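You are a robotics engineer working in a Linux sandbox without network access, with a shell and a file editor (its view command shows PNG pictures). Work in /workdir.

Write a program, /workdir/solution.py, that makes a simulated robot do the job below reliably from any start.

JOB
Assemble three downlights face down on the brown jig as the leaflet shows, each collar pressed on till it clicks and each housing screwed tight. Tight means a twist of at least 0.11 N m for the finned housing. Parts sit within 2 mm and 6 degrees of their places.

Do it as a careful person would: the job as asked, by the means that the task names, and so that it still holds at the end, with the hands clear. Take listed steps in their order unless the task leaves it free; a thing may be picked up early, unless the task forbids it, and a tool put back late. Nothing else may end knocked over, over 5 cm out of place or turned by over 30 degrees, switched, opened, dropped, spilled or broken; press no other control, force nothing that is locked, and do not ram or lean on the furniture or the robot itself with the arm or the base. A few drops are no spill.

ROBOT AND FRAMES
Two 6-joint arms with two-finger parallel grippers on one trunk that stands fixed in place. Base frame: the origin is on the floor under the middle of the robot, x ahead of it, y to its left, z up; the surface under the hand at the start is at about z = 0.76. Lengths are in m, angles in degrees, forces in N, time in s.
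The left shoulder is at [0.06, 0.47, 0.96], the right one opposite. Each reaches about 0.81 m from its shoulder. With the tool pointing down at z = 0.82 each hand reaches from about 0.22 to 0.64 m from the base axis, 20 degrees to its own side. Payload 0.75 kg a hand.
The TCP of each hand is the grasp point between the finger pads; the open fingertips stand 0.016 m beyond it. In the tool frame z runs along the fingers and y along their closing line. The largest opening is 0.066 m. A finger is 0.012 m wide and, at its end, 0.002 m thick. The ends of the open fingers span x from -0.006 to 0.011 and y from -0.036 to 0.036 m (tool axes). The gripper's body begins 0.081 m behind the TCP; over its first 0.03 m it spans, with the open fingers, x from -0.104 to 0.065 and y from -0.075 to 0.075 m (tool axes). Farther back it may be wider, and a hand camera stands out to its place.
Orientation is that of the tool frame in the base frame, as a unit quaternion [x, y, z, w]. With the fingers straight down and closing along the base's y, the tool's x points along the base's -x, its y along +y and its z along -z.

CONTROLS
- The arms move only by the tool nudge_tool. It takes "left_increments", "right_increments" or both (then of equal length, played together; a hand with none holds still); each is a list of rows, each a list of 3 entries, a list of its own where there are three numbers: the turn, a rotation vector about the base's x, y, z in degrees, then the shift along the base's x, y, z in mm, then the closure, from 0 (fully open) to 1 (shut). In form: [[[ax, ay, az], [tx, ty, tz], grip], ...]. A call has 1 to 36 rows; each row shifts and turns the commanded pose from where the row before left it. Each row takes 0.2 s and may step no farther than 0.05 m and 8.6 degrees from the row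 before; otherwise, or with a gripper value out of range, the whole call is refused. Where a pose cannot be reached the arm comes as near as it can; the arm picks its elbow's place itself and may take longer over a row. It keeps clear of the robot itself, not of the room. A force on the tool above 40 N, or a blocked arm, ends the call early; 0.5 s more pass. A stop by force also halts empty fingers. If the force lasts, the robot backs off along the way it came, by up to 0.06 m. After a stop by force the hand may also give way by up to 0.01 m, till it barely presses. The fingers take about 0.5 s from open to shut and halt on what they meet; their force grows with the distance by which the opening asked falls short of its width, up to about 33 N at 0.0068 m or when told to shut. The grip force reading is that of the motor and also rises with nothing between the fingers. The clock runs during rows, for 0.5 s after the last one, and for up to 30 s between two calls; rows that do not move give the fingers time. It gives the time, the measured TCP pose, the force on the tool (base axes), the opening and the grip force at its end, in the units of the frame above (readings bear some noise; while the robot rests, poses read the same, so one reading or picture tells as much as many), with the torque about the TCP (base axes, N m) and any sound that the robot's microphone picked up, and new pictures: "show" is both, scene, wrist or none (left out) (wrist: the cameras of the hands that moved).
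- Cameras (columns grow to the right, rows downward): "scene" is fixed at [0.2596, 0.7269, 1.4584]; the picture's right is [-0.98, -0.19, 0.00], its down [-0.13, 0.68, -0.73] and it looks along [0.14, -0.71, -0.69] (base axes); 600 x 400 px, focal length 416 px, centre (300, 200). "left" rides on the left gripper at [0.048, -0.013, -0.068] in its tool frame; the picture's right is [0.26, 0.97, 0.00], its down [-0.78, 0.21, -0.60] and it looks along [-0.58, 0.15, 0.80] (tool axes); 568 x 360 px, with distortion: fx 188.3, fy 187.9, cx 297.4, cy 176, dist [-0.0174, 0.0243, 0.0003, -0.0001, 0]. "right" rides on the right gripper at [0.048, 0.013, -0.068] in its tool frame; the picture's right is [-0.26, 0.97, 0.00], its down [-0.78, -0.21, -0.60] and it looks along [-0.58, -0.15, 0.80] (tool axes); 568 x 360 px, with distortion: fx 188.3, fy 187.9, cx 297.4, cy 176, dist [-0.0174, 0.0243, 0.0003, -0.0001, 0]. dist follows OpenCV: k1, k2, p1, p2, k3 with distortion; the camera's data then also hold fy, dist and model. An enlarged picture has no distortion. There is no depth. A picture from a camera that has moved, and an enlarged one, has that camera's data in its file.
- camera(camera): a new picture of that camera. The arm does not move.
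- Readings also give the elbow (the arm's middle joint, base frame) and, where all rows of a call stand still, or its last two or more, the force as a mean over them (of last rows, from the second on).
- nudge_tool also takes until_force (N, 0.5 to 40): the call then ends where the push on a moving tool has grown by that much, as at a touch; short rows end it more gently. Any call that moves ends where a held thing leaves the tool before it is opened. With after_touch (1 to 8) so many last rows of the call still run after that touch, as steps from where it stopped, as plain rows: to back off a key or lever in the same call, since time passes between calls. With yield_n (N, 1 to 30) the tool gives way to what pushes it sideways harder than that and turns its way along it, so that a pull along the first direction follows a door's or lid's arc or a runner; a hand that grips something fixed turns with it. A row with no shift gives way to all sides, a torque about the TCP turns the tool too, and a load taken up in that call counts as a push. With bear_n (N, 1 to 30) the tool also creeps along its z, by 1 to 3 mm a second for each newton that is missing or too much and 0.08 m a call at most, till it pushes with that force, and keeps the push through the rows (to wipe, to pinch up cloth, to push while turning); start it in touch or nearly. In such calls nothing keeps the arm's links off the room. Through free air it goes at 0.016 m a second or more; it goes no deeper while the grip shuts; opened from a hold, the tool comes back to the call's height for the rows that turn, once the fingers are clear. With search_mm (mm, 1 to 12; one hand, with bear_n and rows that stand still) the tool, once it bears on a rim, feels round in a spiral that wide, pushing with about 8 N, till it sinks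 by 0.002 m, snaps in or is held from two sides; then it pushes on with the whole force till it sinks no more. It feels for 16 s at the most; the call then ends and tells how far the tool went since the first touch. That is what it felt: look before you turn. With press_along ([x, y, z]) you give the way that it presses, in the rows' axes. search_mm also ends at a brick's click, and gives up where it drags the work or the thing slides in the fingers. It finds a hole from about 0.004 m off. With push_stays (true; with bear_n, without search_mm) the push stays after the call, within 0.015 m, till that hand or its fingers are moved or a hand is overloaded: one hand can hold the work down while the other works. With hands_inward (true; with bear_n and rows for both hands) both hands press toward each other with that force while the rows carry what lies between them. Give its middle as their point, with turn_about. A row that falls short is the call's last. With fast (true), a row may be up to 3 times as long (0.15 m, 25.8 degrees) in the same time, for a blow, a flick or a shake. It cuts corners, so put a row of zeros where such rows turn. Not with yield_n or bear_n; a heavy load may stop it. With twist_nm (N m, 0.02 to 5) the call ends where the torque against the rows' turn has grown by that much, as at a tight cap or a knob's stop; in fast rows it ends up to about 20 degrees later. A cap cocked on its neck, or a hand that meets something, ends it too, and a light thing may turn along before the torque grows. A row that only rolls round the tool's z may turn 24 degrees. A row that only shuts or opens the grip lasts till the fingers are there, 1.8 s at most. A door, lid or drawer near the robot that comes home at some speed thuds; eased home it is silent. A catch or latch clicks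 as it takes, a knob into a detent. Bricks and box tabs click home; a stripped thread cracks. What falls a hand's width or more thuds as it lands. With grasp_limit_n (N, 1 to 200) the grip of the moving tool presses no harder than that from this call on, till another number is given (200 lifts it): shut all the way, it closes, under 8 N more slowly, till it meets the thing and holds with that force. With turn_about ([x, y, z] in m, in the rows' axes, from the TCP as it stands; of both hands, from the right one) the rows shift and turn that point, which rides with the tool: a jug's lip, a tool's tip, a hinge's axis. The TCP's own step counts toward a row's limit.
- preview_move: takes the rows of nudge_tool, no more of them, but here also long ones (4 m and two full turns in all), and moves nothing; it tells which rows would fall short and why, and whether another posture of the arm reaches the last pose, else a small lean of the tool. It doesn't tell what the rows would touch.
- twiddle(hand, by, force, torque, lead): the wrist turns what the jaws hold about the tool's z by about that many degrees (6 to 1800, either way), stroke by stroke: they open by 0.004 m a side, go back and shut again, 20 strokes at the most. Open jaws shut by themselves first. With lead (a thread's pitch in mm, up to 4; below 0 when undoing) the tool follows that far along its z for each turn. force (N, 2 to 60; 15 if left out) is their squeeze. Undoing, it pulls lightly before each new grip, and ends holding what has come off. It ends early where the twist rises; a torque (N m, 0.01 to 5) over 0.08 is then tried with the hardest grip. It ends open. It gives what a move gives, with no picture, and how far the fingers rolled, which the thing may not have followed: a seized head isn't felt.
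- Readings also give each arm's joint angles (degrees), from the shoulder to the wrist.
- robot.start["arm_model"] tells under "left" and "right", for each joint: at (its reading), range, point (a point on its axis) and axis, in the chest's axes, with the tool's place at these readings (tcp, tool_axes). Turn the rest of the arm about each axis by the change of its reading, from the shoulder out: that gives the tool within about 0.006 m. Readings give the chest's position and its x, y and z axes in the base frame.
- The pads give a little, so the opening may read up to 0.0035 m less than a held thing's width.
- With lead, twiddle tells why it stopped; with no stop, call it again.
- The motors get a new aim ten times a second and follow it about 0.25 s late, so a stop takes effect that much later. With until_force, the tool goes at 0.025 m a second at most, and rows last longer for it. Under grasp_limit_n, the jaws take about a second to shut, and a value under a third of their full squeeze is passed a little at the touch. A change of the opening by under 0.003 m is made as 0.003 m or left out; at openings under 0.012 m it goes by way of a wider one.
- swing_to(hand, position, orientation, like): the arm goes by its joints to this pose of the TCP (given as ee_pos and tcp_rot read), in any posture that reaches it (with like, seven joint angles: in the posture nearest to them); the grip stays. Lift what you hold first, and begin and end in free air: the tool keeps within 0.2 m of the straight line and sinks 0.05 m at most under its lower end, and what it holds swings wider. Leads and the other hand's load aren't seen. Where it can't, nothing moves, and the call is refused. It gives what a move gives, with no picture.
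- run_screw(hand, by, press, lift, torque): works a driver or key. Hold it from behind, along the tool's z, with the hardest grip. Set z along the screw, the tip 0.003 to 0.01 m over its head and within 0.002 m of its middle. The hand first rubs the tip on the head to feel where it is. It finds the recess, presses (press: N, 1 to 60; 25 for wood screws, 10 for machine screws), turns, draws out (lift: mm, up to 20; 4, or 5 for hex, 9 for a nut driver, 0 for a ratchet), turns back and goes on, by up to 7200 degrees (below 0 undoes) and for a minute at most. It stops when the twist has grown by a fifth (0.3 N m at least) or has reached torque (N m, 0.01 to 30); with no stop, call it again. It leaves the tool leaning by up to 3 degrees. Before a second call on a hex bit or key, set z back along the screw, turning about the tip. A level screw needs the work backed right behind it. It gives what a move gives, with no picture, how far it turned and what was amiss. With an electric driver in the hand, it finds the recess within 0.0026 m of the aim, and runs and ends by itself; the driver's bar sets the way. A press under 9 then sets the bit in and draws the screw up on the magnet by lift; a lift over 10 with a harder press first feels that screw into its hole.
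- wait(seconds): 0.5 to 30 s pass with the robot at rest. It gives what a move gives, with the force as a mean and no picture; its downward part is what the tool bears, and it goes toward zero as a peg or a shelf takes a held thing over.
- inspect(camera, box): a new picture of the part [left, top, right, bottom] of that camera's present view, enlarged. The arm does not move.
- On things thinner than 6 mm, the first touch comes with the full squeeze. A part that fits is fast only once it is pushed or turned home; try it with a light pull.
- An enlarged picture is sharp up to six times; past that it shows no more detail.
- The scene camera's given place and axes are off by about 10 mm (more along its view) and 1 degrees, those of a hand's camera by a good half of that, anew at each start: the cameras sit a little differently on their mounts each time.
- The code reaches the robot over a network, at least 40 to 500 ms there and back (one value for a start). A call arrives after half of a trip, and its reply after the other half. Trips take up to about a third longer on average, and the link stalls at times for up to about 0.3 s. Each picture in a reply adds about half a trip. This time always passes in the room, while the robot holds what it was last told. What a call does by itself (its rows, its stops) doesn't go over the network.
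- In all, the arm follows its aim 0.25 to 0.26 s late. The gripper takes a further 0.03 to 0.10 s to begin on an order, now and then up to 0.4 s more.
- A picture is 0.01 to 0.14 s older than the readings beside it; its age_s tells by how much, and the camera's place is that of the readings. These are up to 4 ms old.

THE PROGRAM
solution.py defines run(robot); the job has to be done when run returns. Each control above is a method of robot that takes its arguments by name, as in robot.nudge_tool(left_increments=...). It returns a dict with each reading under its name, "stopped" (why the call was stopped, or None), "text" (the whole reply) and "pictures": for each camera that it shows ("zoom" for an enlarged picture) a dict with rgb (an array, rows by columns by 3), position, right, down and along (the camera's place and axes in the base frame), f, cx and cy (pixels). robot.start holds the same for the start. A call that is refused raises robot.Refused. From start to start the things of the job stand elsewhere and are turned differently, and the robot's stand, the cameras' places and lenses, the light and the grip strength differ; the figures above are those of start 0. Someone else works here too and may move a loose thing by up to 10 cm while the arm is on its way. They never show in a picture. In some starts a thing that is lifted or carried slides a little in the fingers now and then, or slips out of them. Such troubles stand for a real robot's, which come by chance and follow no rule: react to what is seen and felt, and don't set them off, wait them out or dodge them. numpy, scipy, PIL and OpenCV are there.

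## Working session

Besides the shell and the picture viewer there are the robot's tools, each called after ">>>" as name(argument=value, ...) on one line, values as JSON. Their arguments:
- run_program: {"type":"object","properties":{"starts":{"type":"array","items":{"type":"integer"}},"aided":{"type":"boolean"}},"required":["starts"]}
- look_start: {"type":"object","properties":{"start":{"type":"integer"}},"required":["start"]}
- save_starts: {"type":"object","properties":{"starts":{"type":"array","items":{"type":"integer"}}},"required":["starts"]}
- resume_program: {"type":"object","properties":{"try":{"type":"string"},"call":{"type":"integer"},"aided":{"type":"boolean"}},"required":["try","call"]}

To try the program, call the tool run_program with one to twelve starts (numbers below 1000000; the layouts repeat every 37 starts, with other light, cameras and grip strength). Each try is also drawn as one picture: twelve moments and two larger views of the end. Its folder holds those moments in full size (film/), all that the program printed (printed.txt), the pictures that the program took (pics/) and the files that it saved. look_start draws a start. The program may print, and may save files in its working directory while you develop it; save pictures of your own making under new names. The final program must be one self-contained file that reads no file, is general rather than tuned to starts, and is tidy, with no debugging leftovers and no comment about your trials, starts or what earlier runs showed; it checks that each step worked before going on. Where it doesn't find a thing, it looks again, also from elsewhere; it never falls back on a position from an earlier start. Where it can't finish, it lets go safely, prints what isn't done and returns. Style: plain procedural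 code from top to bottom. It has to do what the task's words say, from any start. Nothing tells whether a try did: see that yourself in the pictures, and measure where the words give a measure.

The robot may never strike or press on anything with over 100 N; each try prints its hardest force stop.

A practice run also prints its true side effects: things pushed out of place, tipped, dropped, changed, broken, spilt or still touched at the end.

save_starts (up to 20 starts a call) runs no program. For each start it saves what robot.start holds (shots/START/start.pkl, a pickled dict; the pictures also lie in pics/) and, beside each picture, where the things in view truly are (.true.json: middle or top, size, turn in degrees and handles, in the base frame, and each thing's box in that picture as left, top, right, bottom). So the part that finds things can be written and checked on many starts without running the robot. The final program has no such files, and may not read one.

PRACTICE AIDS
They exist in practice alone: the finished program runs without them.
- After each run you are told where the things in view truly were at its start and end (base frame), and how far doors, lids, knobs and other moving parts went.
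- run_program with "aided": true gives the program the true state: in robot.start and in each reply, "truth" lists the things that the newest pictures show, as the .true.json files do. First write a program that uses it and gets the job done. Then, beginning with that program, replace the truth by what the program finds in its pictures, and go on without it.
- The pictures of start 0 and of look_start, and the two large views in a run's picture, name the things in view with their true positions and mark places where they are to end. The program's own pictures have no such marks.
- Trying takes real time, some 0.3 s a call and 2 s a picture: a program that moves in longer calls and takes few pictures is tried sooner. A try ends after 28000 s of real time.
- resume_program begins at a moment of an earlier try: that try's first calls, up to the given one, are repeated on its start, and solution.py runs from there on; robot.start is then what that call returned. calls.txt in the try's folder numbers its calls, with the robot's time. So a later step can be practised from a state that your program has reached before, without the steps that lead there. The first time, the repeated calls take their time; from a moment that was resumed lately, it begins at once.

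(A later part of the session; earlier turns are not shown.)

```bash
cd /workdir && cat src/e_*.py src/f_*.py
```

```text
# ---------------------------------------------------------------- finding the jig and calibrating on it

CALIBRATION_VIEWS = (  # station (1 is the one nearest to the arm), heading from the radial, lean, tip height
    (0.6, 0, 12, 0.92), (1, -45, 8, 0.87), (1, 50, 8, 0.87), (0.7, 35, 28, 0.86), (0.7, -40, 28, 0.86),
    (0, 0, 32, 0.86), (1, 0, -5, 0.86), (0, -20, 20, 0.87), (0, 25, 22, 0.87))
CALIBRATION_BOX = (127, 0, 467, 215)


def fit_fingers(view):
    """The gripper's pose as this view has it, from the outline of the open fingers."""
    dark = cv2.GaussianBlur(np.clip(view['rgb'].max(2), 45, 85).astype(np.float32), (0, 0), view['f'] / 160)
    dark = np.dstack([dark / 12] * 3)
    bare = {**view, 'free': np.pad(np.ones(np.subtract(dark.shape[:2], 4), np.uint8), 2)}
    rough = {**bare, 'image': dark, 'directions': edge_directions(dark, 0.1)}
    shape = finger_shape(OPEN)
    shifts = shift_grid(13, 13, 1, 13) @ view['camera'][:3, :3].T
    start = shifted(view['tool'], shifts[match(rough, shape, view['tool'], shifts)[0].argmax()])
    slack = np.repeat([20 * MM, 3 * DEG], 3)
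    start = refine(rough, shape, view['tool'], slack, (12, 7, 4), start=start)['pose']
    return refine(bare, shape, view['tool'], slack, (2.5, 1.5), start=start)


def brown_patch(view, middle, margin):
    """The pixels of the largest brown patch that lies within margin of a jig with this middle."""
    red, green, blue = np.moveaxis(cv2.GaussianBlur(view['rgb'], (0, 0), 1).astype(np.float32), 2, 0)
    brown = (red > 1.25 * green + 3) & (red > 1.4 * blue) & (red > 40)
    places = on_plane(view, np.argwhere(brown)[:, ::-1], TABLE + JIG_TOP * MM)
    brown[brown] = (np.abs(places - middle)[:, :2] < np.array([-JIG_NEAR, JIG_END]) * MM + margin).all(1)
    count, labels, stats, _ = cv2.connectedComponentsWithStats(brown.astype(np.uint8))
    if count < 2 or stats[1:, cv2.CC_STAT_AREA].max() < 800:
        return None
    return np.argwhere(labels == 1 + stats[1:, cv2.CC_STAT_AREA].argmax())[:, ::-1]


def fit_jig(view, guess, margin):
    """The jig's pose as this view has it, given that it lies within margin of the guess."""
    board = brown_patch(view, guess[:3, 3], margin)
    if board is None:
        return {'share': 0.0}
    filled = np.zeros(view['rgb'].shape, np.float32)
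    cv2.fillConvexPoly(filled, cv2.convexHull(board.astype(np.int32)), (3, 3, 3))
    rough = {**view, 'image': cv2.GaussianBlur(filled, (0, 0), 1.5)}
    slack = np.array([margin, margin, 0.01, 2 * DEG, 2 * DEG, 4 * DEG])
    outline = jig_shape(apply(inverse(guess), view['camera'][:3, 3]), outline=True)
    fits = []
    for start in (guess, refine(rough, outline, guess, slack, (100, 60, 40, 25, 15, 8))['pose']):
        shape = jig_shape(apply(inverse(start), view['camera'][:3, 3]))
        fits += [refine(view, shape, guess, 4 * slack, reaches, start=start)
                 for reaches in ((12, 8, 5, 3, 2, 1.5), (5, 3, 2, 1.5))]
    return max(fits, key=lambda fit: fit['share'])


def sighting(view, fit, is_jig):
    """A fit with what is needed to compare it with a model of the arm."""
    wobble = np.diag(np.repeat([0.3 * MM, 0.08 * DEG] if is_jig else [0.3 * MM, 0.5 * DEG], 3))
    wobble[:3, 3:] = np.cross(wobble[3:, 3:], fit['pose'][:3, 3] - view['tool'][:3, 3]).T
    weight = np.linalg.inv(np.linalg.cholesky(fit['spread'] + wobble @ wobble.T))
    return {'q': view['q'], 'camera': view['camera'], 'pose': fit['pose'], 'weight': weight, 'is_jig': is_jig}


def solve_errors(arm, sightings, jig):
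    """Finds the joint offsets, base shift and camera mount that explain the sightings; returns the misfit."""
    stated = arm['stated mount']
    slack = np.r_[np.array([3, 0.7, 0.7, 2.5, 2.5, 2.5]) * DEG, 0.03, 0.03, 0.01, np.repeat([6 * MM, 0.7 * DEG], 3)]

    def misfit(scaled):
        x = scaled * slack
        arm['offsets'], arm['base'] = x[:6], x[6:9]
        arm['mount'] = frame(stated[:3, 3] + x[9:12], cv2.Rodrigues(x[12:])[0] @ stated[:3, :3])
        errors = []
        for seen in sightings:
            in_tool = inverse(tool_pose(arm, seen['q'])) @ jig if seen['is_jig'] else np.eye(4)
            error = seen['weight'] @ difference(seen['camera'] @ inverse(arm['mount']) @ in_tool, seen['pose'])
            errors.append(error / (1 + error @ error / 25) ** 0.25)
        return np.r_[np.ravel(errors), scaled]

    errors = misfit(least_squares(misfit, np.zeros(15), max_nfev=8).x)[:-15].reshape(-1, 6)
    return np.sqrt(np.mean(errors[[seen['is_jig'] for seen in sightings]] ** 2, axis=1))


def sight_jig(arm, view, guess, margin, sightings):
    """Adds what a view shows of the fingers and the jig to the sightings; tells whether the jig was there."""
    fingers = fit_fingers(view)
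    if fingers['share'] > 0.8:
        sightings.append(sighting(view, fingers, False))
        arm['mount'] = inverse(fingers['pose']) @ view['camera']
    board = fit_jig(place_view(view, arm), guess, margin)
    if board['share'] > 0.65:
        sightings.append(sighting(view, board, True))
    return board['share'] > 0.65


def calibrate(robot, arm, jig):
    """Finds the jig (unless it is known) and, on it, the arm's errors. Returns the jig's pose or None."""
    sightings = []
    middle = AHEAD if jig is None else jig[:3, 3]
    for back, aside in ((0.13, 0), (0.11, 0), (0.16, 0), (0.08, 0.15), (0.12, 0), (0.12, -0.15), (0.12, 0)):
        heading = bearing(arm, middle) / 3
        tip = middle + about_z(heading) @ [-back, aside, 0.21]
        move(robot, arm, within_reach(arm, pointing(tip, heading, 14 * DEG)))
        view = look(robot, arm, WHOLE)
        board = brown_patch(view, middle, [0.1, 0.25])
        if board is None:
            continue
        places = on_plane(view, board, TABLE + JIG_TOP * MM)
        seen = np.r_[np.percentile(places[:, :2], [1, 99], axis=0).mean(0), TABLE]
        centred, middle = np.linalg.norm(seen - middle) < 0.06, seen if jig is None else middle
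        if (centred or jig is not None) and sight_jig(arm, view, frame(middle), 0.06, sightings):
            break
    else:
        return None
    if jig is None:
        jig = frame([*sightings[-1]['pose'][:2, 3], TABLE])
    solve_errors(arm, sightings, jig)
    for station, turn, lean, height in CALIBRATION_VIEWS:
        tip = np.r_[jig[:2, 3] + [0, station * arm['side'] * PITCH * MM], height]
        move(robot, arm, within_reach(arm, pointing(tip, bearing(arm, tip) + turn * DEG, lean * DEG)))
        sight_jig(arm, look(robot, arm, CALIBRATION_BOX), jig, 0.04, sightings)
        misfits = solve_errors(arm, sightings, jig)
    print(arm['name'], len(sightings), misfits.round(1), arm['offsets'] / DEG, arm['base'] / MM, difference(arm['mount'], arm['stated mount']) / np.repeat([MM, DEG], 3))  #dev
    return jig if (misfits < 2).sum() >= 5 else None


# ---------------------------------------------------------------- finding the parts and the leaflet

SURVEY_BOX = (117, 0, 477, 228)
# A kind's edges may also be found on the kinds before it, so those are told first. With the least score.
LEAST_SCORES = {'ring': 0.57, 'housing': 0.42, 'bowl': 0.74, 'collar': 0.68, 'led': 0.76, 'lens': 0.76}
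FALLEN_SCORE = 0.5


def station_pose(world, station):
    return shifted(world['jig'], [0, station * PITCH * MM, 0])


def grounded(world, places):
    """The places at the height of the table or, where it lies under them, of the jig."""
    x, y, _ = (places - world['jig'][:3, 3]).T / MM
    on_jig = (x > JIG_NEAR) & (x < JIG_FAR) & (np.abs(y) < JIG_END)
    return np.c_[places[:, :2], TABLE + on_jig * JIG_TOP * MM]


def take_arm(robot, world, side):
    """The arm of this side, with the other one out of its way."""
    park(robot, world['arms'][-side])
    return world['arms'][side]


def viewpoint(arm, place, turn):
    """A pose high above the table from which the camera has this place in the middle of its picture."""
    heading = bearing(arm, place) / 2 + turn
    for lean in np.arange(0, 36, 5) * DEG:
        back = 0.27 * np.tan(lean + 0.2) - 0.05 - 0.06 * np.sin(lean)
        pose = pointing(place + about_z(heading) @ [-back, 0, 0.19], heading, lean)
        if np.isfinite(strain(arm, pose)):
            break
    return pose


def look_over(robot, world, places, turn=0.0):
    """Views of these places on the table, each by the arm of its side."""
    views = []
    for x, y in places:
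        arm = take_arm(robot, world, 1 if y > 0 else -1)
        if arm['opening'] < OPEN:
            set_fingers(robot, arm, OPEN)
        go_high(robot, arm, viewpoint(arm, np.array([np.clip(x, 0.26, 0.68), y, TABLE]), turn))
        views.append(look(robot, arm, SURVEY_BOX))
    return views


def table_grid(world, shift=0.0):
    """Places whose views cover the table, in a serpentine."""
    rows = world['jig'][1, 3] + (np.arange(-2.5, 3) + shift) * 0.18
    return [(x, y) for k, y in enumerate(rows) for x in (0.28, 0.41, 0.54, 0.67)[::1 if k % 2 else -1]]


def candidates(world, view, kind, heading=0.0):
    """Scores and places of whatever in a view might be a part of this kind."""
    eye, shape = view['camera'][:3, 3], SHAPES[kind]
    tiles = grounded(world, eye + shift_grid(320, 320, 40))
    tiles = tiles[(np.abs(tiles[:, 0] - 0.49) < 0.31) & (np.linalg.norm(tiles - eye, axis=1) < 0.44)]
    busy = cv2.blur((np.linalg.norm(view['directions'], axis=2) > 0.7) * view['free'].astype(np.float32), (41, 41))
    shifts, found = shift_grid(20, 20, 2), []
    for tile in tiles[sample(busy, project(view, tiles + shape['top'] * UP)[0]) > 0.03]:
        scores = match(view, shape, frame(tile, heading * UP), shifts)[0]
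        if scores.max() > 0.75 * LEAST_SCORES.get(kind, FALLEN_SCORE):
            found.append((scores.max(), tile + shifts[scores.argmax()]))
    return found


def assess(views, kind, place, heading=0.0):
    """How well the views bear out a part of this kind near a place: score, weight of the views, and place."""
    shape, shifts = SHAPES[kind], shift_grid(4, 4, 1)
    scores, weights, places = [0.0], [0.02], [place]
    for view in views:
        distance = np.linalg.norm(view['camera'][:3, 3] - place)
        top = project(view, place[None] + shape['top'] * UP)[0]
        if distance < 0.46 and sample(view['free'], top)[0]:
            agreement, seen = match(view, shape, frame(place, heading * UP), shifts)
            best = agreement.argmax()
            scores.append(agreement[best])
            weights.append(seen[best] ** 4 * (0.3 / distance) ** 3)
            places.append(place + shifts[best])
    return np.average(scores, 0, weights), sum(weights), np.average(places, 0, weights)


def turned_to_ears(views, pose, step, doubt):
    """A ring's pose, which may be so many mm off, turned in steps to where the views show its ears."""
    ears, shifts = make_shape(EARS), shift_grid(doubt, doubt, 1)
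    views = [view for view in views if np.linalg.norm((view['camera'] - pose)[:3, 3]) < 0.42]
    poses = [pose @ frame(turn=spin * UP) for spin in np.arange(-np.pi / 2, np.pi / 2, step)]
    return max(poses, key=lambda pose: sum(np.prod(match(view, ears, pose, shifts), 0).max() for view in views))


def is_vacant(world, kind, place):
    """Whether a part of this kind could lie here, given the stations and the parts that are known."""
    taken = [(station_pose(world, k), 0.03) for k in (-1, 0, 1)]
    taken += [(part['pose'], SHAPES[part['kind']]['radius']) for part in world['parts'] if part['pose'] is not None]
    return all(np.linalg.norm(pose[:2, 3] - place[:2]) > radius + SHAPES[kind]['radius'] - 0.008
               for pose, radius in taken)


def find_parts(world, views):
    """Forgets the loose parts that the views show to be gone, and finds places for the missing ones."""
    for part in world['parts']:
        if part['pose'] is not None and part['station'] is None and not part['fallen']:
            score, weight, _ = assess(views, part['kind'], part['pose'][:3, 3])
            if weight > 0.6 and score < LEAST_SCORES[part['kind']] - 0.15:
                part['pose'] = None
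    for kind, least in LEAST_SCORES.items():
        missing = [part for part in world['parts']
                   if part['kind'] == kind and part['pose'] is None and not part['fallen']]
        if not missing:
            continue
        places = []
        for _, place in sorted((one for view in views for one in candidates(world, view, kind)), key=lambda c: -c[0]):
            if is_vacant(world, kind, place) and all(np.linalg.norm(place - other) > 0.005 for other in places):
                places.append(place)
        for score, _, place in sorted((assess(views, kind, place) for place in places), key=lambda a: -a[0]):
            if missing and score > least and is_vacant(world, kind, place):
                pose = frame(place)
                missing.pop()['pose'] = turned_to_ears(views, pose, 3 * DEG, 3) if kind == 'ring' else pose
                print('found', kind, round(score, 2), place)  #dev


def find_leaflet(world, views):
    """The pose of the middle of the leaflet's foot."""
    shifts, best = shift_grid(60, 260, 3), (-1, None)
    views = [view for view in views if view['camera'][0, 3] > 0.3]
    for yaw in np.arange(-6, 7, 2) * DEG:
        guess = frame(world['jig'][:3, 3] + [0.16, 0.1, 0], yaw * UP)
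        agreement, seen = np.stack([match(view, LEAFLET_SHAPE, guess, shifts) for view in views], 1)
        scores = (agreement * (0.2 + 0.8 * seen)).sum(0) / (seen.sum(0) + 0.5)
        if scores.max() > best[0]:
            best = scores.max(), shifted(guess, shifts[scores.argmax()])
    print('leaflet', round(best[0], 2), best[1][:3, 3] - world['jig'][:3, 3])  #dev
    return best[1]


def seat_pose(world, kind, station):
    """Where a part belongs at a station, with a ring's ears along the jig."""
    return station_pose(world, station) @ frame(PARTS[kind]['seat'] * MM * UP, np.pi / 2 * UP)


def stacked(world, station):
    """The shapes and poses of the parts at a station, by their kinds."""
    return {part['kind']: (SHAPES[part['kind']], part['pose']) for part in world['parts'] if part['station'] == station}


def search_rounds(world, part):
    """Places to look at, and from which side: around where a part was last seen, then twice the whole table."""
    x, y = part['last seen'][:2]
    nearby = [(x, y), (x + 0.09, y + 0.08), (x - 0.09, y + 0.08), (x - 0.09, y - 0.08), (x + 0.09, y - 0.08)]
    return (nearby, 0), (table_grid(world, 0.3), 20 * DEG), (table_grid(world, -0.3), -20 * DEG)


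def guess_seat(world, part):
    """The free seat, if there is one, that a missing part may lie on. It is offered twice at most."""
    kind = upright(part['kind'])
    for station in (-1, 0, 1):
        seat = seat_pose(world, kind, station)
        if (part['guesses'] < 2 and kind not in stacked(world, station)
                and np.linalg.norm(seat[:2, 3] - part['last seen'][:2]) < 0.04):
            part['guesses'] += 1
            return seat
    return None


def search(robot, world, part):
    """Looks for a missing part that stands upright; tells whether it is found."""
    print(f'The {part["kind"]} is missing and is looked for.')
    for places, turn in search_rounds(world, part):
        find_parts(world, look_over(robot, world, places, turn))
        if part['pose'] is None:
            part['pose'] = guess_seat(world, part)
        if part['pose'] is not None:
            return True
    return False
```

```bash
cd /workdir && cat src/g_*.py src/hh_*.py
```

```text
# ---------------------------------------------------------------- keeping clear and choosing grips

HEADINGS = np.arange(-180, 180, 10) * DEG
LEANS = np.array([0, 8, 15, 21, 27, 32, 36, 40, 43, 46, 50, 54]) * DEG
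HARD, BLOCKED = 14, 100  # costs of a grip that is better avoided, and of one that touches something
PAD_EDGE = 7.8 * MM


def box_points(xs, ys, zs):
    return np.stack(np.meshgrid(xs, ys, zs), -1).reshape(-1, 3) * MM


BODY = np.vstack([box_points(np.linspace(-107, 68, 7), np.linspace(-78, 78, 7), [-78]),
                  box_points([27, 48], np.linspace(-38, 38, 5), [-58]),
                  box_points([62], np.linspace(-38, 38, 5), [-68]),
                  box_points([-107, 68], [-78, 0, 78], [-125]), box_points([-55, 55], [-55, 55], [-170, -220])])


def finger_points(opening):
    """Points along the edges of both fingers, in the tool frame."""
    shares = np.array([0, 0.08, 0.17, 0.28, 0.4, 0.55, 0.75, 1, 1.3])[:, None, None]
    corners = [finger_corners(opening, side) for side in (-1, 1)]
    return np.vstack([(block[:4] + shares * (block[4:] - block[:4])).reshape(-1, 3) for block in corners])


def posts(world, apart_from=None):
    """Upright cylinders (x, y, top, radius) for the parts, pins and bosses, without those around a given axis."""
    pins = [(x, y, PIN_TOP, 3.5) for x, y in PINS] + [(0, 0, BOSS[1], BOSS[0] + 1)]
    things = [(station_pose(world, k), pins) for k in (-1, 0, 1)]
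    for part in world['parts']:
        if part['pose'] is not None:
            shape = SHAPES[part['kind']]
            things.append((part['pose'], [(0, 0, 3, 35.5), (0, 0, 13, 24.7), (-38.5, 0, 11, 6.5), (38.5, 0, 11, 6.5)]
                           if part['kind'] == 'ring' else [(0, 0, shape['top'] / MM, shape['radius'] / MM)]))
    rows = np.vstack([np.c_[apply(pose, np.array(own)[:, :3] * MM), np.array(own)[:, 3] * MM] for pose, own in things])
    return rows if apart_from is None else rows[np.linalg.norm(rows[:, :2] - apart_from[:2], axis=1) > 0.005]


def gaps(world, cylinders, points):
    """The least distance of the points from each of the cylinders, from the jig's board and from the leaflet."""
    aside = np.linalg.norm(points[:, None, :2] - cylinders[:, :2], axis=2) - cylinders[:, 3]
    x, y, z = (points - world['jig'][:3, 3]).T / MM
    board = np.max([JIG_NEAR - x, x - JIG_FAR, np.abs(y) - JIG_END, z - JIG_TOP], 0).min() * MM
    x, y, z = apply(inverse(world['leaflet']), points).T / MM
    in_front = z * np.cos(LEAFLET_SLOPE) - x * np.sin(LEAFLET_SLOPE)
    sheet = (np.max([in_front, np.abs(y) - LEAFLET_HALF, z - LEAFLET_TOP], 0).min() - 4) * MM
    return np.r_[np.maximum(aside, points[:, 2:] - cylinders[:, 2]).min(0), board, sheet]


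def grip_opening(kind):
    return min(OPEN, (PARTS[kind]['width'] + 11) * MM)


def grip_pose(kind, place, heading, lean):
    """The tool pose that holds a part of this kind standing at place."""
    axes, pad = leaning(heading, lean), (3 + 6 * abs(np.sin(lean))) * MM
    height = PARTS[kind]['hold'] * MM + (PAD_EDGE - pad) * np.sin(lean)
    return frame(place + height * UP - axes @ [pad, 0, FINGERTIP], axes)


def grip_costs(world, arm, kind, place, care=1.0, leans=LEANS):
    """For each heading and lean, how awkward it is to hold a part at this place; infinite beyond reach.

    The more care the work there takes, the more a lean counts. So does a side from which it was hard to see.
    """
    costs = np.full((len(HEADINGS), len(leans)), np.inf)
    cylinders = posts(world, apart_from=place)
    cylinders = cylinders[np.linalg.norm(cylinders[:, :2] - place[:2], axis=1) < 0.22]
    hand = np.vstack([BODY, finger_points(grip_opening(kind))])
    poor = [unit(eye - spot) for seen, spot, eye in world['poor views']
            if seen == kind and np.linalg.norm((spot - place)[:2]) < 0.02]
    for (row, column), _ in np.ndenumerate(costs):
        turn, lean = wrap(HEADINGS[row] - bearing(arm, place)), leans[column]
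        if abs(turn) > (88 if lean >= 0 else 112) * DEG:
            continue
        pose = grip_pose(kind, place, HEADINGS[row], lean)
        cost = strain(arm, pose)
        if np.isfinite(cost):
            points = apply(pose, hand)
            room = np.r_[gaps(world, cylinders, points), points[:len(BODY), 2].min() - TABLE] / MM
            crowding = (np.clip(9 - room, 0, 12) / 3) ** 2 + HARD * (room < 1) + BLOCKED * (room < -1.5)
            side = unit((pose @ arm['mount'])[:3, 3] - place)
            cost += crowding.sum() + sum(7 * np.exp(-(np.linalg.norm(side - other) / 0.3) ** 2) for other in poor)
            costs[row, column] = cost + care * (lean / (18 * DEG)) ** 2 + (turn / (70 * DEG)) ** 2
    return costs


def best_grip(costs):
    """The cheapest heading and lean."""
    row, column = np.unravel_index(costs.argmin(), costs.shape)
    return HEADINGS[row], LEANS[column]


def best_carry(arm, taking, leaving, turn=None, leans=LEANS):
    """The cheapest way for an arm to take and leave a part at one lean, given both places' grip costs.

    A ring has to be turned by a given angle on the way, give or take half a turn.
    """
    total = taking[:, None] + leaving[None]
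    if turn is not None:
        total[np.abs(wrap(HEADINGS[None] - HEADINGS[:, None] - turn, np.pi)) > 5.1 * DEG] = np.inf
    first, last, column = np.unravel_index(total.argmin(), total.shape)
    return {'cost': total.min(), 'arm': arm, 'heading': HEADINGS[first], 'end heading': HEADINGS[last],
            'lean': leans[column]}


def resting_places(world, kind, origin):
    """Some roomy places on the near half of the table for a part that is taken from origin."""
    near = world['jig'][0, 3] - 0.21
    places = np.array([(x, y, TABLE) for x in np.arange(near, 0.47, 0.015) for y in np.arange(-0.2, 0.21, 0.015)])
    cylinders = posts(world, apart_from=origin)
    cylinders[:, 2] = np.inf
    room = np.array([gaps(world, cylinders, place[None]).min() for place in places])
    merit = np.minimum(room, 0.09) - 0.15 * np.abs(places[:, 1]) - 0.15 * places[:, 0]
    chosen = []
    for k in np.argsort(-merit):
        if (room[k] > SHAPES[kind]['radius'] + 0.016 and len(chosen) < 7
                and all(np.linalg.norm(places[k] - other) > 0.05 for other in chosen + [origin])):
            chosen.append(places[k])
    return chosen


def plan_carry(world, part, station=None):
    """The next carry for a part: to a station, or to a place on the table from where it can go on.

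    Without a station it is only to be set aside.
    """
    kind, arms = part['kind'], list(world['arms'].values())
    taking = [grip_costs(world, arm, kind, part['pose'][:3, 3]) for arm in arms]
    carries, detour = [{'cost': np.inf}], 4 + 2 * part['carries']
    if station is not None:
        seat = seat_pose(world, kind, station)
        seating = [grip_costs(world, arm, kind, seat[:3, 3], PARTS[kind]['care']) for arm in arms]
        turn = heading_of(seat) - heading_of(part['pose']) if kind == 'ring' else None
        carries = [{**best_carry(*way, turn), 'place': None} for way in zip(arms, taking, seating)]
        if min(carry['cost'] for carry in carries) < np.min(taking) + np.min(seating) + detour:
            return min(carries, key=lambda carry: carry['cost'])
    for place in resting_places(world, kind, part['pose'][:3, 3]):
        resting = [grip_costs(world, arm, kind, place, care=0.5) for arm in arms]
        onward = 0 if station is None else min(best_carry(*way)['cost'] for way in zip(arms, resting, seating))
        for arm, take, leave in zip(arms, taking, resting):
            carry = best_carry(arm, take, leave)
            carries.append({**carry, 'cost': carry['cost'] + onward + detour, 'place': place})
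    return min(carries, key=lambda carry: carry['cost'])


def loose_parts(world):
    return [part for part in world['parts'] if part['station'] is None and part['pose'] is not None]


def awkwardness(world, part):
    """The cost of the best grip on a part where it lies."""
    return min(grip_costs(world, arm, part['kind'], part['pose'][:3, 3]).min() for arm in world['arms'].values())


def worst_neighbour(world, part):
    """The loose part, if there is one, that makes it hard to grip this one."""
    worst, best = None, awkwardness(world, part) - 4
    for other in loose_parts(world) if best + 4 > HARD else []:
        if other is not part and np.linalg.norm(other['pose'][:3, 3] - part['pose'][:3, 3]) < 0.2:
            cost = awkwardness({**world, 'parts': [one for one in world['parts'] if one is not other]}, part)
            if cost < best and awkwardness(world, other) < BLOCKED:
                worst, best = other, cost
    return worst


def travel(robot, world, arm, goal):
    """Lifts the hand and what it holds just clear of the things on its way, crosses over, and lowers it to goal."""
    here, cylinders = tool_pose(arm), posts(world)
    hand = np.vstack([BODY, finger_points(max(arm['opening'], arm['width']))])
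    if arm['load']:
        reach = 46 if arm['load']['kind'] == 'ring' else SHAPES[arm['load']['kind']]['radius'] / MM
        rim = np.vstack([circle(reach, 0, count=16)[0], circle(reach / 2, 0, count=6)[0]])
        hand = np.vstack([hand, apply(arm['held'], rim)])
    for level in TABLE + np.arange(0.025 if arm['load'] else 0.095, 0.24, 0.01):
        ends = [within_reach(arm, shifted(pose, max(0.0, level - pose[2, 3]) * UP)) for pose in (here, goal)]
        way = [apply(pose, hand) for pose in ramp(arm, *ends, 0.015)]
        if all(min(gaps(world, cylinders, points).min(), points[:, 2].min() - TABLE) > 0.012 for points in way):
            break
    reply = move(robot, arm, *ends, pace=0.03 if arm['load'] else 0.045)
    return reply if reply['stopped'] or ends[1][2, 3] < goal[2, 3] + 0.002 else move(robot, arm, goal, pace=0.015)


# ---------------------------------------------------------------- finding and righting a part that has fallen

STRAY = np.array([8 * MM, 8 * MM, 1.5 * MM, 0.6 * DEG, 0.6 * DEG, 8 * DEG])
STEEP, BACKWARD = [50 * DEG], [-40 * DEG]  # the leans between which a hand tips a part by a quarter turn


def is_toppled(kind):
    return kind.startswith('toppled')


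def ways_to_lie(part):
    """The kinds that a part may be after a fall, each with the headings that look different."""
    kinds = [kind for kind in PARTS if upright(kind) == upright(part['kind'])]
    return [(kind, HEADINGS if is_toppled(kind) else [0.0]) for kind in kinds]


def leads(world, views, part):
    """The few places where the views best bear out a fallen part, whichever way it lies."""
    found, places = [], []
    for kind, headings in ways_to_lie(part):
        for heading in headings:
            for _, place in (one for view in views for one in candidates(world, view, kind, heading)):
                if is_vacant(world, upright(kind), place):
                    score, weight, place = assess(views, kind, place, heading)
                    found.append((score * weight / (weight + 0.3) - 0.1 * is_toppled(kind), place))
    for score, place in sorted(found, key=lambda one: -one[0]):
        if score > 0.3 and all(np.linalg.norm(place - other) > 0.025 for other in places):
            print('   lead', round(score, 2), place / MM)  #dev
            places.append(place)
    return places[:3]


def look_around(robot, world, kind, place):
    """Two close views, from different sides, of a place where a part of this kind may lie any way up."""
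    over = place + (2 * SHAPES[kind]['radius'] + (20 - PARTS[kind]['hold']) * MM) * UP
    options = {side: grip_costs(world, arm, kind, over) for side, arm in world['arms'].items()}
    side = min(options, key=lambda side: options[side].min())
    arm, costs, views = take_arm(robot, world, side), options[side], []
    arm['opening'] = OPEN
    while len(views) < 2 and costs.min() < BLOCKED:
        heading, lean = best_grip(costs)
        travel(robot, world, arm, grip_pose(kind, over, heading, lean))
        views.append(look_at(robot, arm, outline(kind, frame(place), 25)))
        costs[np.abs(wrap(HEADINGS - heading)) < 55 * DEG] += HARD
    return views


def examine(robot, world, part, place):
    """Looks closely whether a fallen part lies near a place, and notes which way up; tells whether it is there."""
    TAG[0] = 'examine'  #dev
    views, best = look_around(robot, world, upright(part['kind']), place), 0.0
    part['pose'] = None
    for kind, headings in ways_to_lie(part) if views else []:
        guesses = [locate(view, kind, frame(place, heading * UP), STRAY) for view in views for heading in headings]
        guess = max(guesses, key=lambda fit: fit['share'])['pose']
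        fits = sorted((sight(world, view, kind, guess, LYING) for view in views), key=lambda fit: -fit['share'])
        share = np.mean([fit['share'] for fit in fits])
        print('   way', kind, np.array([fit['share'] for fit in fits]), fits[0]['pose'][:3, 3] / MM, round(heading_of(guess) / DEG), TRUTH(guess))  #dev
        if fits[0]['clear'] and fits[-1]['found'] and share > best:
            best, part['kind'], part['pose'] = share, kind, fits[0]['pose']
    LOG.append(('examine', part['kind'], place, [{k: x for k, x in v.items() if k not in ('image', 'directions')} for v in views], TRUTH(frame(place))))  #dev
    return part['pose'] is not None


def find_fallen(robot, world, part):
    """Looks for a part that has fallen; tells whether it is found."""
    print(f'The fallen {upright(part["kind"])} is looked for.')
    for places, turn in search_rounds(world, part):
        if any(examine(robot, world, part, place) for place in leads(world, look_over(robot, world, places, turn), part)):
            return True
        seat = guess_seat(world, part)
        if seat is not None and examine(robot, world, part, seat[:3, 3]):
            return True
    return False


def tipping_costs(world, kind, place):
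    """For each heading of a part at this place, what the grip for its next quarter turn costs."""
    if kind in STEPS:
        return np.zeros(len(HEADINGS))
    leans = BACKWARD if is_toppled(kind) else STEEP
    costs = np.min([grip_costs(world, arm, kind, place, 0, leans)[:, 0] for arm in world['arms'].values()], 0)
    return costs if is_toppled(kind) else np.full(len(HEADINGS), costs.min())


def plan_righting(world, part):
    """The next carry for a fallen part: one that tips it a quarter turn, or one to a place where that is easier.

    Each way names the kind that it leaves, the leans at both ends, and by how many half turns the part's heading
    differs from the hand's.
    """
    kind, origin, carries = part['kind'], part['pose'][:3, 3], [{'cost': np.inf}]
    ways = ([(upright(kind), BACKWARD, STEEP, 0), (kind, LEANS, LEANS, 0), (kind, LEANS, LEANS, 1)] if is_toppled(kind)
            else [('toppled ' + upright(kind), STEEP, BACKWARD, 1), (kind, LEANS, LEANS, 0)])
    rest = {**world, 'parts': [other for other in world['parts'] if other is not part]}
    for then, first, last, halves in ways:
        askew = wrap(heading_of(part['pose']) + halves * np.pi - HEADINGS) * is_toppled(kind)
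        for place in resting_places(rest, kind, origin):
            onward = np.roll(tipping_costs(rest, then, place), halves * len(HEADINGS) // 2) + 6 * (then == kind)
            for arm in world['arms'].values():
                taking = grip_costs(world, arm, kind, origin, 0.2, first)
                taking[np.abs(askew) > 5.1 * DEG] = np.inf
                carry = best_carry(arm, taking, grip_costs(rest, arm, then, place, 0.2, last) + onward[:, None], leans=first)
                heading = carry['heading'] + askew[HEADINGS == carry['heading']][0]
                carries.append({**carry, 'heading': heading, 'place': place, 'then': then})
    return min(carries, key=lambda carry: carry['cost'])
```

```bash
cd /workdir && cat src/h_*.py
```

```text
# ---------------------------------------------------------------- taking parts and setting them down

LYING = np.array([3 * MM, 3 * MM, 1.5 * MM, 0.6 * DEG, 0.6 * DEG, 4 * DEG])
FIXED = np.array([1.8 * MM, 1.8 * MM, 1.5 * MM, 0.5 * DEG, 0.5 * DEG, 2 * DEG])
HELD = np.array([1.5 * MM, 1.5 * MM, 1.5 * MM, 2 * DEG, 2 * DEG, 3 * DEG])
LOOSE = np.array([5 * MM, 5 * MM, 5 * MM, 10 * DEG, 10 * DEG, 10 * DEG])


def outline(kind, pose, margin):
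    """Points around a part, this many mm clear of it."""
    radius = max(SHAPES[kind]['radius'], np.abs(SHAPES[kind]['points'][:, :2]).max()) / MM + margin
    return apply(pose, np.vstack([circle(radius, z, count=12)[0] for z in (0, SHAPES[kind]['top'] / MM)]))


def station_outline(world, station):
    return outline('ring', seat_pose(world, 'ring', station), 3)


def attitudes(kind, pose, most):
    """The pose tipped about its grip in all directions by up to so much, and a housing also turned by part of a fin."""
    grip = frame(PARTS[kind]['hold'] * MM * UP) if kind in PARTS else np.eye(4)
    tilts = [tilt for tilt in shift_grid(most / DEG, most / DEG, 8) / MM * DEG if np.linalg.norm(tilt) <= most]
    spins = np.arange(-11.25, 11, 2.25 if len(tilts) == 1 else 5.625) * DEG if kind == 'housing' else [0]
    return [pose @ grip @ frame(turn=tilt) @ frame(turn=spin * UP) @ inverse(grip) for tilt in tilts for spin in spins]


def is_edge_on(view, shape, pose):
    """Whether the eye is so nearly level with a part's top that any straight edge would bear out its rims."""
    return unit(apply(inverse(pose), view['camera'][:3, 3]) - shape['top'] * UP)[2] < np.sin(13 * DEG)


def locate(view, kind, guess, slack, others=()):
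    """Searches a view for a part in the neighbourhood of a guess, and fits its pose."""
    shape, camera, reach = SHAPES[kind], view['camera'], 3 * slack[0] / MM
    pixel = np.linalg.norm(guess[:3, 3] - camera[:3, 3]) / view['f'] / MM
    blur = max(1.4, reach / pixel / 22)
    rough = {**view, 'directions': edge_directions(smooth(view['rgb'], blur), 0.14 / blur)}
    layers = np.array([shift_grid(reach, reach, 1.4 * blur * pixel) + [0, 0, depth * reach * MM]
                       for depth in (-0.6, -0.3, 0, 0.3, 0.6)]) @ camera[:3, :3].T
    doubt, starts = 0.01 * ((layers / slack[:3]) ** 2).sum(2), []
    for pose in attitudes(kind, guess, 2.5 * slack[3]):
        scores = match(rough, shape, pose, layers.reshape(-1, 3), others)[0].reshape(doubt.shape) - doubt
        scores -= 0.3 * is_edge_on(view, shape, pose)
        starts += [(row.max(), pose, shifts[row.argmax()]) for row, shifts in zip(scores, layers)]
    fits = [refine(view, shape, pose, slack, (3 * blur, 2 * blur, 4, 2.5, 1.5), others, shifted(pose, shift))
            for _, pose, shift in sorted(starts, key=lambda start: -start[0])[:6]]
    fit = max(fits, key=lambda fit: fit['share'] - 0.01 * np.sum(((fit['pose'] - guess)[:3, 3] / slack[:3]) ** 2))
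    if slack[0] < 7 * MM: LOG.append(('locate', TAG[0], kind, view, guess, slack, [p for _, p in others], fit))  #dev
    if slack[0] < 7 * MM: print('    ', TAG[0], 'LOOSE' * (slack is LOOSE), kind, round(fit['share'], 2), difference(fit['pose'], guess) / np.repeat([MM, DEG], 3))  #dev
    return fit


def sight(world, view, kind, guess, slack):
    """Fits a part's pose in a view, and tells whether it is found and whether it is clear to see.

    A part that isn't plainly where it should be is sought more widely. A poor view is noted, to be avoided.
    """
    fit, plain = locate(view, kind, guess, slack), PARTS[kind]['plain']
    if fit['share'] < plain:
        wide = locate(view, kind, guess, LOOSE)
        if wide['share'] > max(fit['share'] + 0.12, plain - 0.06) and not is_edge_on(view, SHAPES[kind], wide['pose']):
            fit = wide
    fit['found'], fit['clear'] = fit['share'] > plain - 0.22, fit['share'] > plain - 0.1
    if fit['found'] and kind == 'ring':
        fit['pose'] = turned_to_ears([view], fit['pose'], 0.5 * DEG, 0)
    if not fit['clear']:
        print('   POOR view', kind, round(fit['share'], 2))  #dev
        world['poor views'].append((kind, guess[:3, 3], view['camera'][:3, 3]))
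    return fit


def lose(part):
    part['last seen'], part['pose'] = part['pose'][:3, 3], None


def clearance(kind):
    """The shift that takes the open fingers from around a part to well above it."""
    return (SHAPES[kind]['top'] + (14 - PARTS[kind]['hold']) * MM) * UP


def rise_clear(robot, arm, kind):
    move(robot, arm, within_reach(arm, shifted(tool_pose(arm), clearance(kind))), pace=0.012)


def let_go(robot, arm):
    """Takes the push off what is held, opens the fingers and lifts them clear."""
    part = arm['load']
    relax(robot, arm)
    part['pose'], arm['load'] = levelled(tool_pose(arm) @ arm['held']), None
    set_fingers(robot, arm, grip_opening(part['kind']) - 2 * MM)
    rise_clear(robot, arm, part['kind'])


def is_gripped(arm, kind):
    return abs(arm['width'] / MM - PARTS[kind]['width']) < 3


def fetch(robot, world, part, carry):
    """Looks closely at a part and grips it, if it still is where the carry was planned from; tells whether it did."""
    arm, kind, planned = carry['arm'], part['kind'], part['pose']
    hold = PARTS[kind]['hold'] * MM * UP

    def above(height):
        place = apply(part['pose'], hold) - hold + height * UP
        return grip_pose(kind, place, carry['heading'], carry['lean'])

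    over = SHAPES[kind]['top'] - hold[2]
    arm['opening'] = grip_opening(kind)
    travel(robot, world, arm, above(over + 0.025))
    for last in (False, True):
        TAG[0] = 'fetch'  #dev
        fit = sight(world, look_at(robot, arm, outline(kind, part['pose'], 12)), kind, part['pose'], LYING)
        if not fit['found']:
            lose(part)
            return False
        part['pose'], change = fit['pose'], difference(fit['pose'], planned)
        if np.linalg.norm(change[:2]) > 0.007 or (kind == 'ring' and abs(change[5]) > 7 * DEG):
            return False
        if not last:
            move(robot, arm, within_reach(arm, above(over + 0.006)), pace=0.006)
    descend(robot, arm, above(0))
    set_fingers(robot, arm, (PARTS[kind]['width'] - 10) * MM)
    print('   width', arm['width'], difference(tool_pose(arm), above(0)) / np.repeat([MM, DEG], 3))  #dev
    arm['load'], arm['held'] = part, inverse(tool_pose(arm)) @ part['pose']
    gripped = is_gripped(arm, kind)
    if gripped:
        arm['held'] = shifted(arm['held'], [0, -apply(arm['held'], hold)[1], 0])
    else:
        print(f'The grip on the {kind} has missed.')
        let_go(robot, arm)
    lose(part)
    return gripped


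def still_held(arm):
    """Whether the part is still in the fingers; if it isn't, it is marked as fallen around the hand."""
    part = arm['load']
    if part and not is_gripped(arm, part['kind']):
        part['last seen'], part['guesses'], part['fallen'], arm['load'] = tool_pose(arm)[:3, 3], 0, True, None
        print(f'The {part["kind"]} has slipped out of the fingers.')
        print('   lost at', arm['width'], part['last seen'], CLOCK())  #dev
    return arm['load'] is not None


def sight_held(robot, world, arm, also=np.zeros((0, 3))):
    """Looks how the part sits in the fingers, and returns the view, which also holds the given points."""
    kind = arm['load']['kind']
    view = look_at(robot, arm, np.vstack([outline(kind, tool_pose(arm) @ arm['held'], 6), also]))
    TAG[0] = 'held'  #dev
    fit = sight(world, view, kind, view['tool'] @ arm['held'], HELD)
    if fit['found']:
        arm['held'] = inverse(view['tool']) @ fit['pose']
    return view


def facing(arm, place, heading):
    """The pose of the held part that stands level at place while the tool has this heading."""
    closing = inverse(arm['held'])[:2, 1]
    return frame(place, (heading + np.pi / 2 - np.arctan2(closing[1], closing[0])) * UP)


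def holding(arm, pose, height=0.0):
    """The tool pose that holds the part this high above a pose."""
    return shifted(pose @ inverse(arm['held']), height * UP)


def set_down(robot, world, carry):
    """Puts the held part down at the carry's place."""
    arm, part, place = carry['arm'], carry['arm']['load'], carry['place']

    def above(height):
        return holding(arm, facing(arm, place, carry['end heading']), height)

    travel(robot, world, arm, above(0.014))
    if still_held(arm):
        sight_held(robot, world, arm)
        move(robot, arm, above(0.006), above(-0.002), pace=0.003)
    if still_held(arm) and (tool_pose(arm) @ arm['held'])[2, 3] > place[2] + 0.002:
        move(robot, arm, above(-0.006), pace=0.002)
    if still_held(arm):
        print('   set down', (tool_pose(arm) @ arm['held'])[:3, 3] / MM - carry['place'] / MM)  #dev
        let_go(robot, arm)
        part['pose'][2, 3] = place[2]


def put_away(robot, world, arm):
    """Puts the held part on the roomy place that suits its present grip best, else back where it came from."""
    kind = arm['load']['kind']
    column = np.abs(LEANS - np.arccos(np.clip(-arm['held'][2, 2], -1, 1))).argmin()
    places = resting_places(world, kind, tool_pose(arm)[:3, 3]) + [arm['load']['last seen']]
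    costs = np.array([grip_costs(world, arm, kind, place)[:, column] for place in places])
    costs[-1] += HARD
    place, row = np.unravel_index(costs.argmin(), costs.shape)
    set_down(robot, world, {'arm': arm, 'place': places[place], 'end heading': HEADINGS[row]})


def find_seat(world, view, kind, station, pose):
    """Where a view puts the seat of a part that now has this pose, going by the jig or by the ring on it."""
    others = {**stacked(world, station), kind: (SHAPES[kind], pose)}
    base, nominal = ('jig', station_pose(world, station)) if kind == 'ring' else ('ring', others.pop('ring')[1])
    TAG[0] = 'base'  #dev
    fit = locate(view, base, nominal, FIXED, list(others.values()))
    return shifted(seat_pose(world, kind, station), (fit['pose'] - nominal)[:3, 3] * (fit['share'] > 0.35))


def sight_seat(robot, world, arm, station, heading):
    """Looks at the held part and at the station; returns the seated pose for a tool of about this heading."""
    kind = arm['load']['kind']
    view = sight_held(robot, world, arm, station_outline(world, station))
    return turned_for(arm, find_seat(world, view, kind, station, view['tool'] @ arm['held']), heading)


def turned_for(arm, seat, heading):
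    """A seat, turned as far as the held part allows to suit a tool of this heading."""
    free = facing(arm, seat[:3, 3], heading)
    if arm['load']['kind'] != 'ring':
        return free
    return free @ frame(turn=wrap(heading_of(seat) - heading_of(free), np.pi) * UP)


def standing_off(kind, pose, seat):
    """How high the highest point of a part's foot stands above its seat."""
    return pose[2, 3] - seat[2, 3] + SHAPES[kind]['radius'] * np.linalg.norm(pose[:2, 2])


def insert(robot, world, carry, station):
    """Brings the held part onto its seat at a station; tells whether it got there."""
    arm, heading = carry['arm'], carry['end heading']
    kind = arm['load']['kind']
    free, correction = PARTS[kind]['free'] * MM, np.zeros(3)
    seat = turned_for(arm, seat_pose(world, kind, station), heading)
    travel(robot, world, arm, holding(arm, seat, 0.05 if kind == 'housing' else free + 0.016))
    if still_held(arm):
        move(robot, arm, holding(arm, sight_seat(robot, world, arm, station, heading), free + 0.005), pace=0.005)
    for _ in range(5):
        if not still_held(arm):
            break
        goal = shifted(sight_seat(robot, world, arm, station, heading), correction)
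        print('   aim', (tool_pose(arm) @ arm['held'] - goal)[:3, 3] / MM)  #dev
        move(robot, arm, holding(arm, goal, free), holding(arm, goal, -0.002), pace=0.002)
        if not still_held(arm):
            break
        seat = sight_seat(robot, world, arm, station, heading)
        pose = tool_pose(arm) @ arm['held']
        miss = (seat - pose)[:3, 3]
        print('   down', -miss / MM, 'off', round(standing_off(kind, pose, seat) / MM, 1), TRUTH(seat))  #dev
        if standing_off(kind, pose, seat) < 1.8 * MM:
            return True
        correction += 0.5 * np.clip(miss, -3 * MM, 3 * MM) * [1, 1, np.linalg.norm(miss[:2]) < MM]
        move(robot, arm, shifted(tool_pose(arm), max(free + 0.006 + miss[2], 0.005) * UP), pace=0.005)
    return False


def sight_placed(robot, world, arm, part, station):
    """Looks at a part that stands free at a station, if need be from other sides, till it is clear to see.

    Returns its pose, or None, and its seat as the best view has it.
    """
    kind, fits = part['kind'], []
    over = part['pose'][:3, 3] + clearance(kind)
    for again in (False, True, True, True):
        if again:
            travel(robot, world, arm, grip_pose(kind, over, *best_grip(grip_costs(world, arm, kind, over, care=0.4))))
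        view = look_at(robot, arm, np.vstack([outline(kind, part['pose'], 8), station_outline(world, station)]))
        seat = find_seat(world, view, kind, station, part['pose'])
        TAG[0] = 'after'  #dev
        guess = shifted(part['pose'], (seat - seat_pose(world, kind, station))[:3, 3])
        fits.append({**sight(world, view, kind, guess, HELD), 'seat': seat})
        if fits[-1]['clear']:
            break
    fit = max(fits, key=lambda fit: fit['share'])
    if fit['found']: print('   after', (fit['pose'] - fit['seat'])[:3, 3] / MM, 'off', round(standing_off(kind, fit['pose'], fit['seat']) / MM, 1), TRUTH(seat))  #dev
    return fit['pose'] if fit['found'] else None, fit['seat']


def is_seated(robot, world, arm, part, station):
    """Looks whether a part that was let go at a station sits on its seat, and notes where it is."""
    kind = part['kind']
    part['pose'] = frame(seat_pose(world, kind, station)[:3, 3], part['pose'][:3, :3])
    pose, seat = sight_placed(robot, world, arm, part, station)
    if pose is None:
        lose(part)
        return False
    part['pose'] = pose
    aligned = kind != 'ring' or abs(wrap(heading_of(pose) - heading_of(seat), np.pi)) < 5 * DEG
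    centred = np.linalg.norm((pose - seat)[:2, 3]) < 2 * MM
    return aligned and centred and -2.5 * MM < standing_off(kind, pose, seat) < 1.6 * MM


def press_home(robot, world, part):
    """Presses a collar down with a fingertip on either side of its nub; tells whether it clicked.

    A leaning hand's tips slide ahead as the wrist gives under the push, so they set down short of the middle.
    """
    place, station = part['pose'][:3, 3], part['station']
    costs = {side: grip_costs(world, arm, 'led', place + COLLAR_SHOULDER * UP) for side, arm in world['arms'].items()}
    side = min(costs, key=lambda side: costs[side].min())
    heading, lean = best_grip(costs[side])
    arm, axes = take_arm(robot, world, side), leaning(heading, lean)
    touch = axes @ [PAD_EDGE if lean else 0.003, 0, FINGERTIP] + axes[:, 2] * [0.019, 0.019, 0]
    for force in (20, 24, 28):
        travel(robot, world, arm, frame(place + (COLLAR_SHOULDER + 0.025) * UP - touch, axes))
        set_fingers(robot, arm, grip_opening('collar'))
        view = look_at(robot, arm, np.vstack([outline('collar', part['pose'], 5), station_outline(world, station)]))
        top = find_seat(world, view, 'collar', station, part['pose'])[:3, 3] + COLLAR_SHOULDER * UP
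        arm['opening'] = 0.023
        move(robot, arm, frame(top + 0.008 * UP - touch, axes), pace=0.005)
        move(robot, arm, frame(top - 0.002 * UP - touch, axes), pace=0.003)
        print('   touch', (tool_pose(arm)[:3, 3] + touch - top) / MM, arm['name'], lean / DEG)  #dev
        reply = drive(robot, arm, [arm['aim']] * 10, bear_n=force, press_along=[0, 0, -1])
        print('   press', force, (tool_pose(arm)[:3, 3] + touch - top) / MM, reply[arm['name'] + '_contact_force'])  #dev
        move(robot, arm, shifted(tool_pose(arm), 0.022 * UP), pace=0.008)
        if 'snap' in reply['text'] or 'click' in reply['text']:
            return True
    return False


def plan_strokes(world, part):
    """The arm, lean and headings from first to last that turn a housing farthest without strain."""
    best = {'merit': -np.inf}
    for arm in world['arms'].values():
        costs = grip_costs(world, arm, 'housing', part['pose'][:3, 3])
        for column, lean in enumerate(LEANS):
            for first in range(len(HEADINGS)):
                for count in range(1, 13):
                    merit = 14 * np.log(count) - costs[first - np.arange(count + 1), column].max()
                    if merit > best['merit']:
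                        best = {'merit': merit, 'arm': arm, 'lean': lean, 'first': HEADINGS[first],
                                'stroke': count * 10 * DEG}
    return best


def turn_housing(robot, world, plan, part, most):
    """Turns a housing stroke by stroke, clockwise by at most this angle or back by a negative one.

    Returns how far it went, and whether it stopped there against the twist in two strokes running.
    """
    arm, way = plan['arm'], np.sign(most)
    first = plan['first'] if way > 0 else plan['first'] - plan['stroke']

    def arc(start, end, step):
        shares = np.linspace(0, 1, 2 + int(abs(end - start) / step))[1:]
        return [grip_pose('housing', place, start + (end - start) * share, plan['lean']) for share in shares]

    arm['opening'] = OPEN
    travel(robot, world, arm, shifted(grip_pose('housing', part['pose'][:3, 3], first, plan['lean']), 0.035 * UP))
    view = look_at(robot, arm, outline('housing', part['pose'], 8))
    place = locate(view, 'housing', part['pose'], LYING)['pose'][:3, 3]
    height, total, stops = place[2], 0.0, 0
    move(robot, arm, grip_pose('housing', place, first, plan['lean']), pace=0.008)
    while stops < 2 and abs(total) < abs(most):
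        set_fingers(robot, arm, 0.04)
        before = tool_pose(arm)
        reply = follow(robot, arm, arc(first, first - way * plan['stroke'], 5 * DEG), twist_nm=TWIST[way])
        turn = -difference(tool_pose(arm), before)[5]
        print('   stroke', round(turn / DEG), round(total / DEG), arm['width'], reply[arm['name'] + '_ft_torque'], reply[arm['name'] + '_contact_force'], TRUTH(part['pose']))  #dev
        total, stops = total + turn, stops + 1 if reply['stopped'] else 0
        place[2] = height - np.clip(total / (2 * np.pi) * THREAD, -SCREW_TRAVEL, SCREW_TRAVEL)
        relax(robot, arm)
        set_fingers(robot, arm, OPEN)
        follow(robot, arm, arc(first - turn, first, 7 * DEG))
    rise_clear(robot, arm, 'housing')
    part['pose'] = levelled(frame(place, part['pose'][:3, :3]))
    return total, stops == 2


def screw_tight(robot, world, part):
    """Screws a housing down till it is tight, and tells whether it is. One that binds on the way is undone."""
    plan = plan_strokes(world, part)
    print('   strokes', plan['arm']['name'], plan['lean'] / DEG, plan['first'] / DEG, plan['stroke'] / DEG)  #dev
    take_arm(robot, world, plan['arm']['side'])
    turned_by, tight = turn_housing(robot, world, plan, part, 1500 * DEG)
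    pose, seat = sight_placed(robot, world, plan['arm'], part, part['station'])
    print('   tight', tight, round(turned_by / DEG))  #dev
    if tight and pose is not None and pose[2, 3] < seat[2, 3] - SCREW_TRAVEL + 1.5 * MM:
        return True
    turn_housing(robot, world, plan, part, -abs(turned_by) - 90 * DEG)
    return False
```

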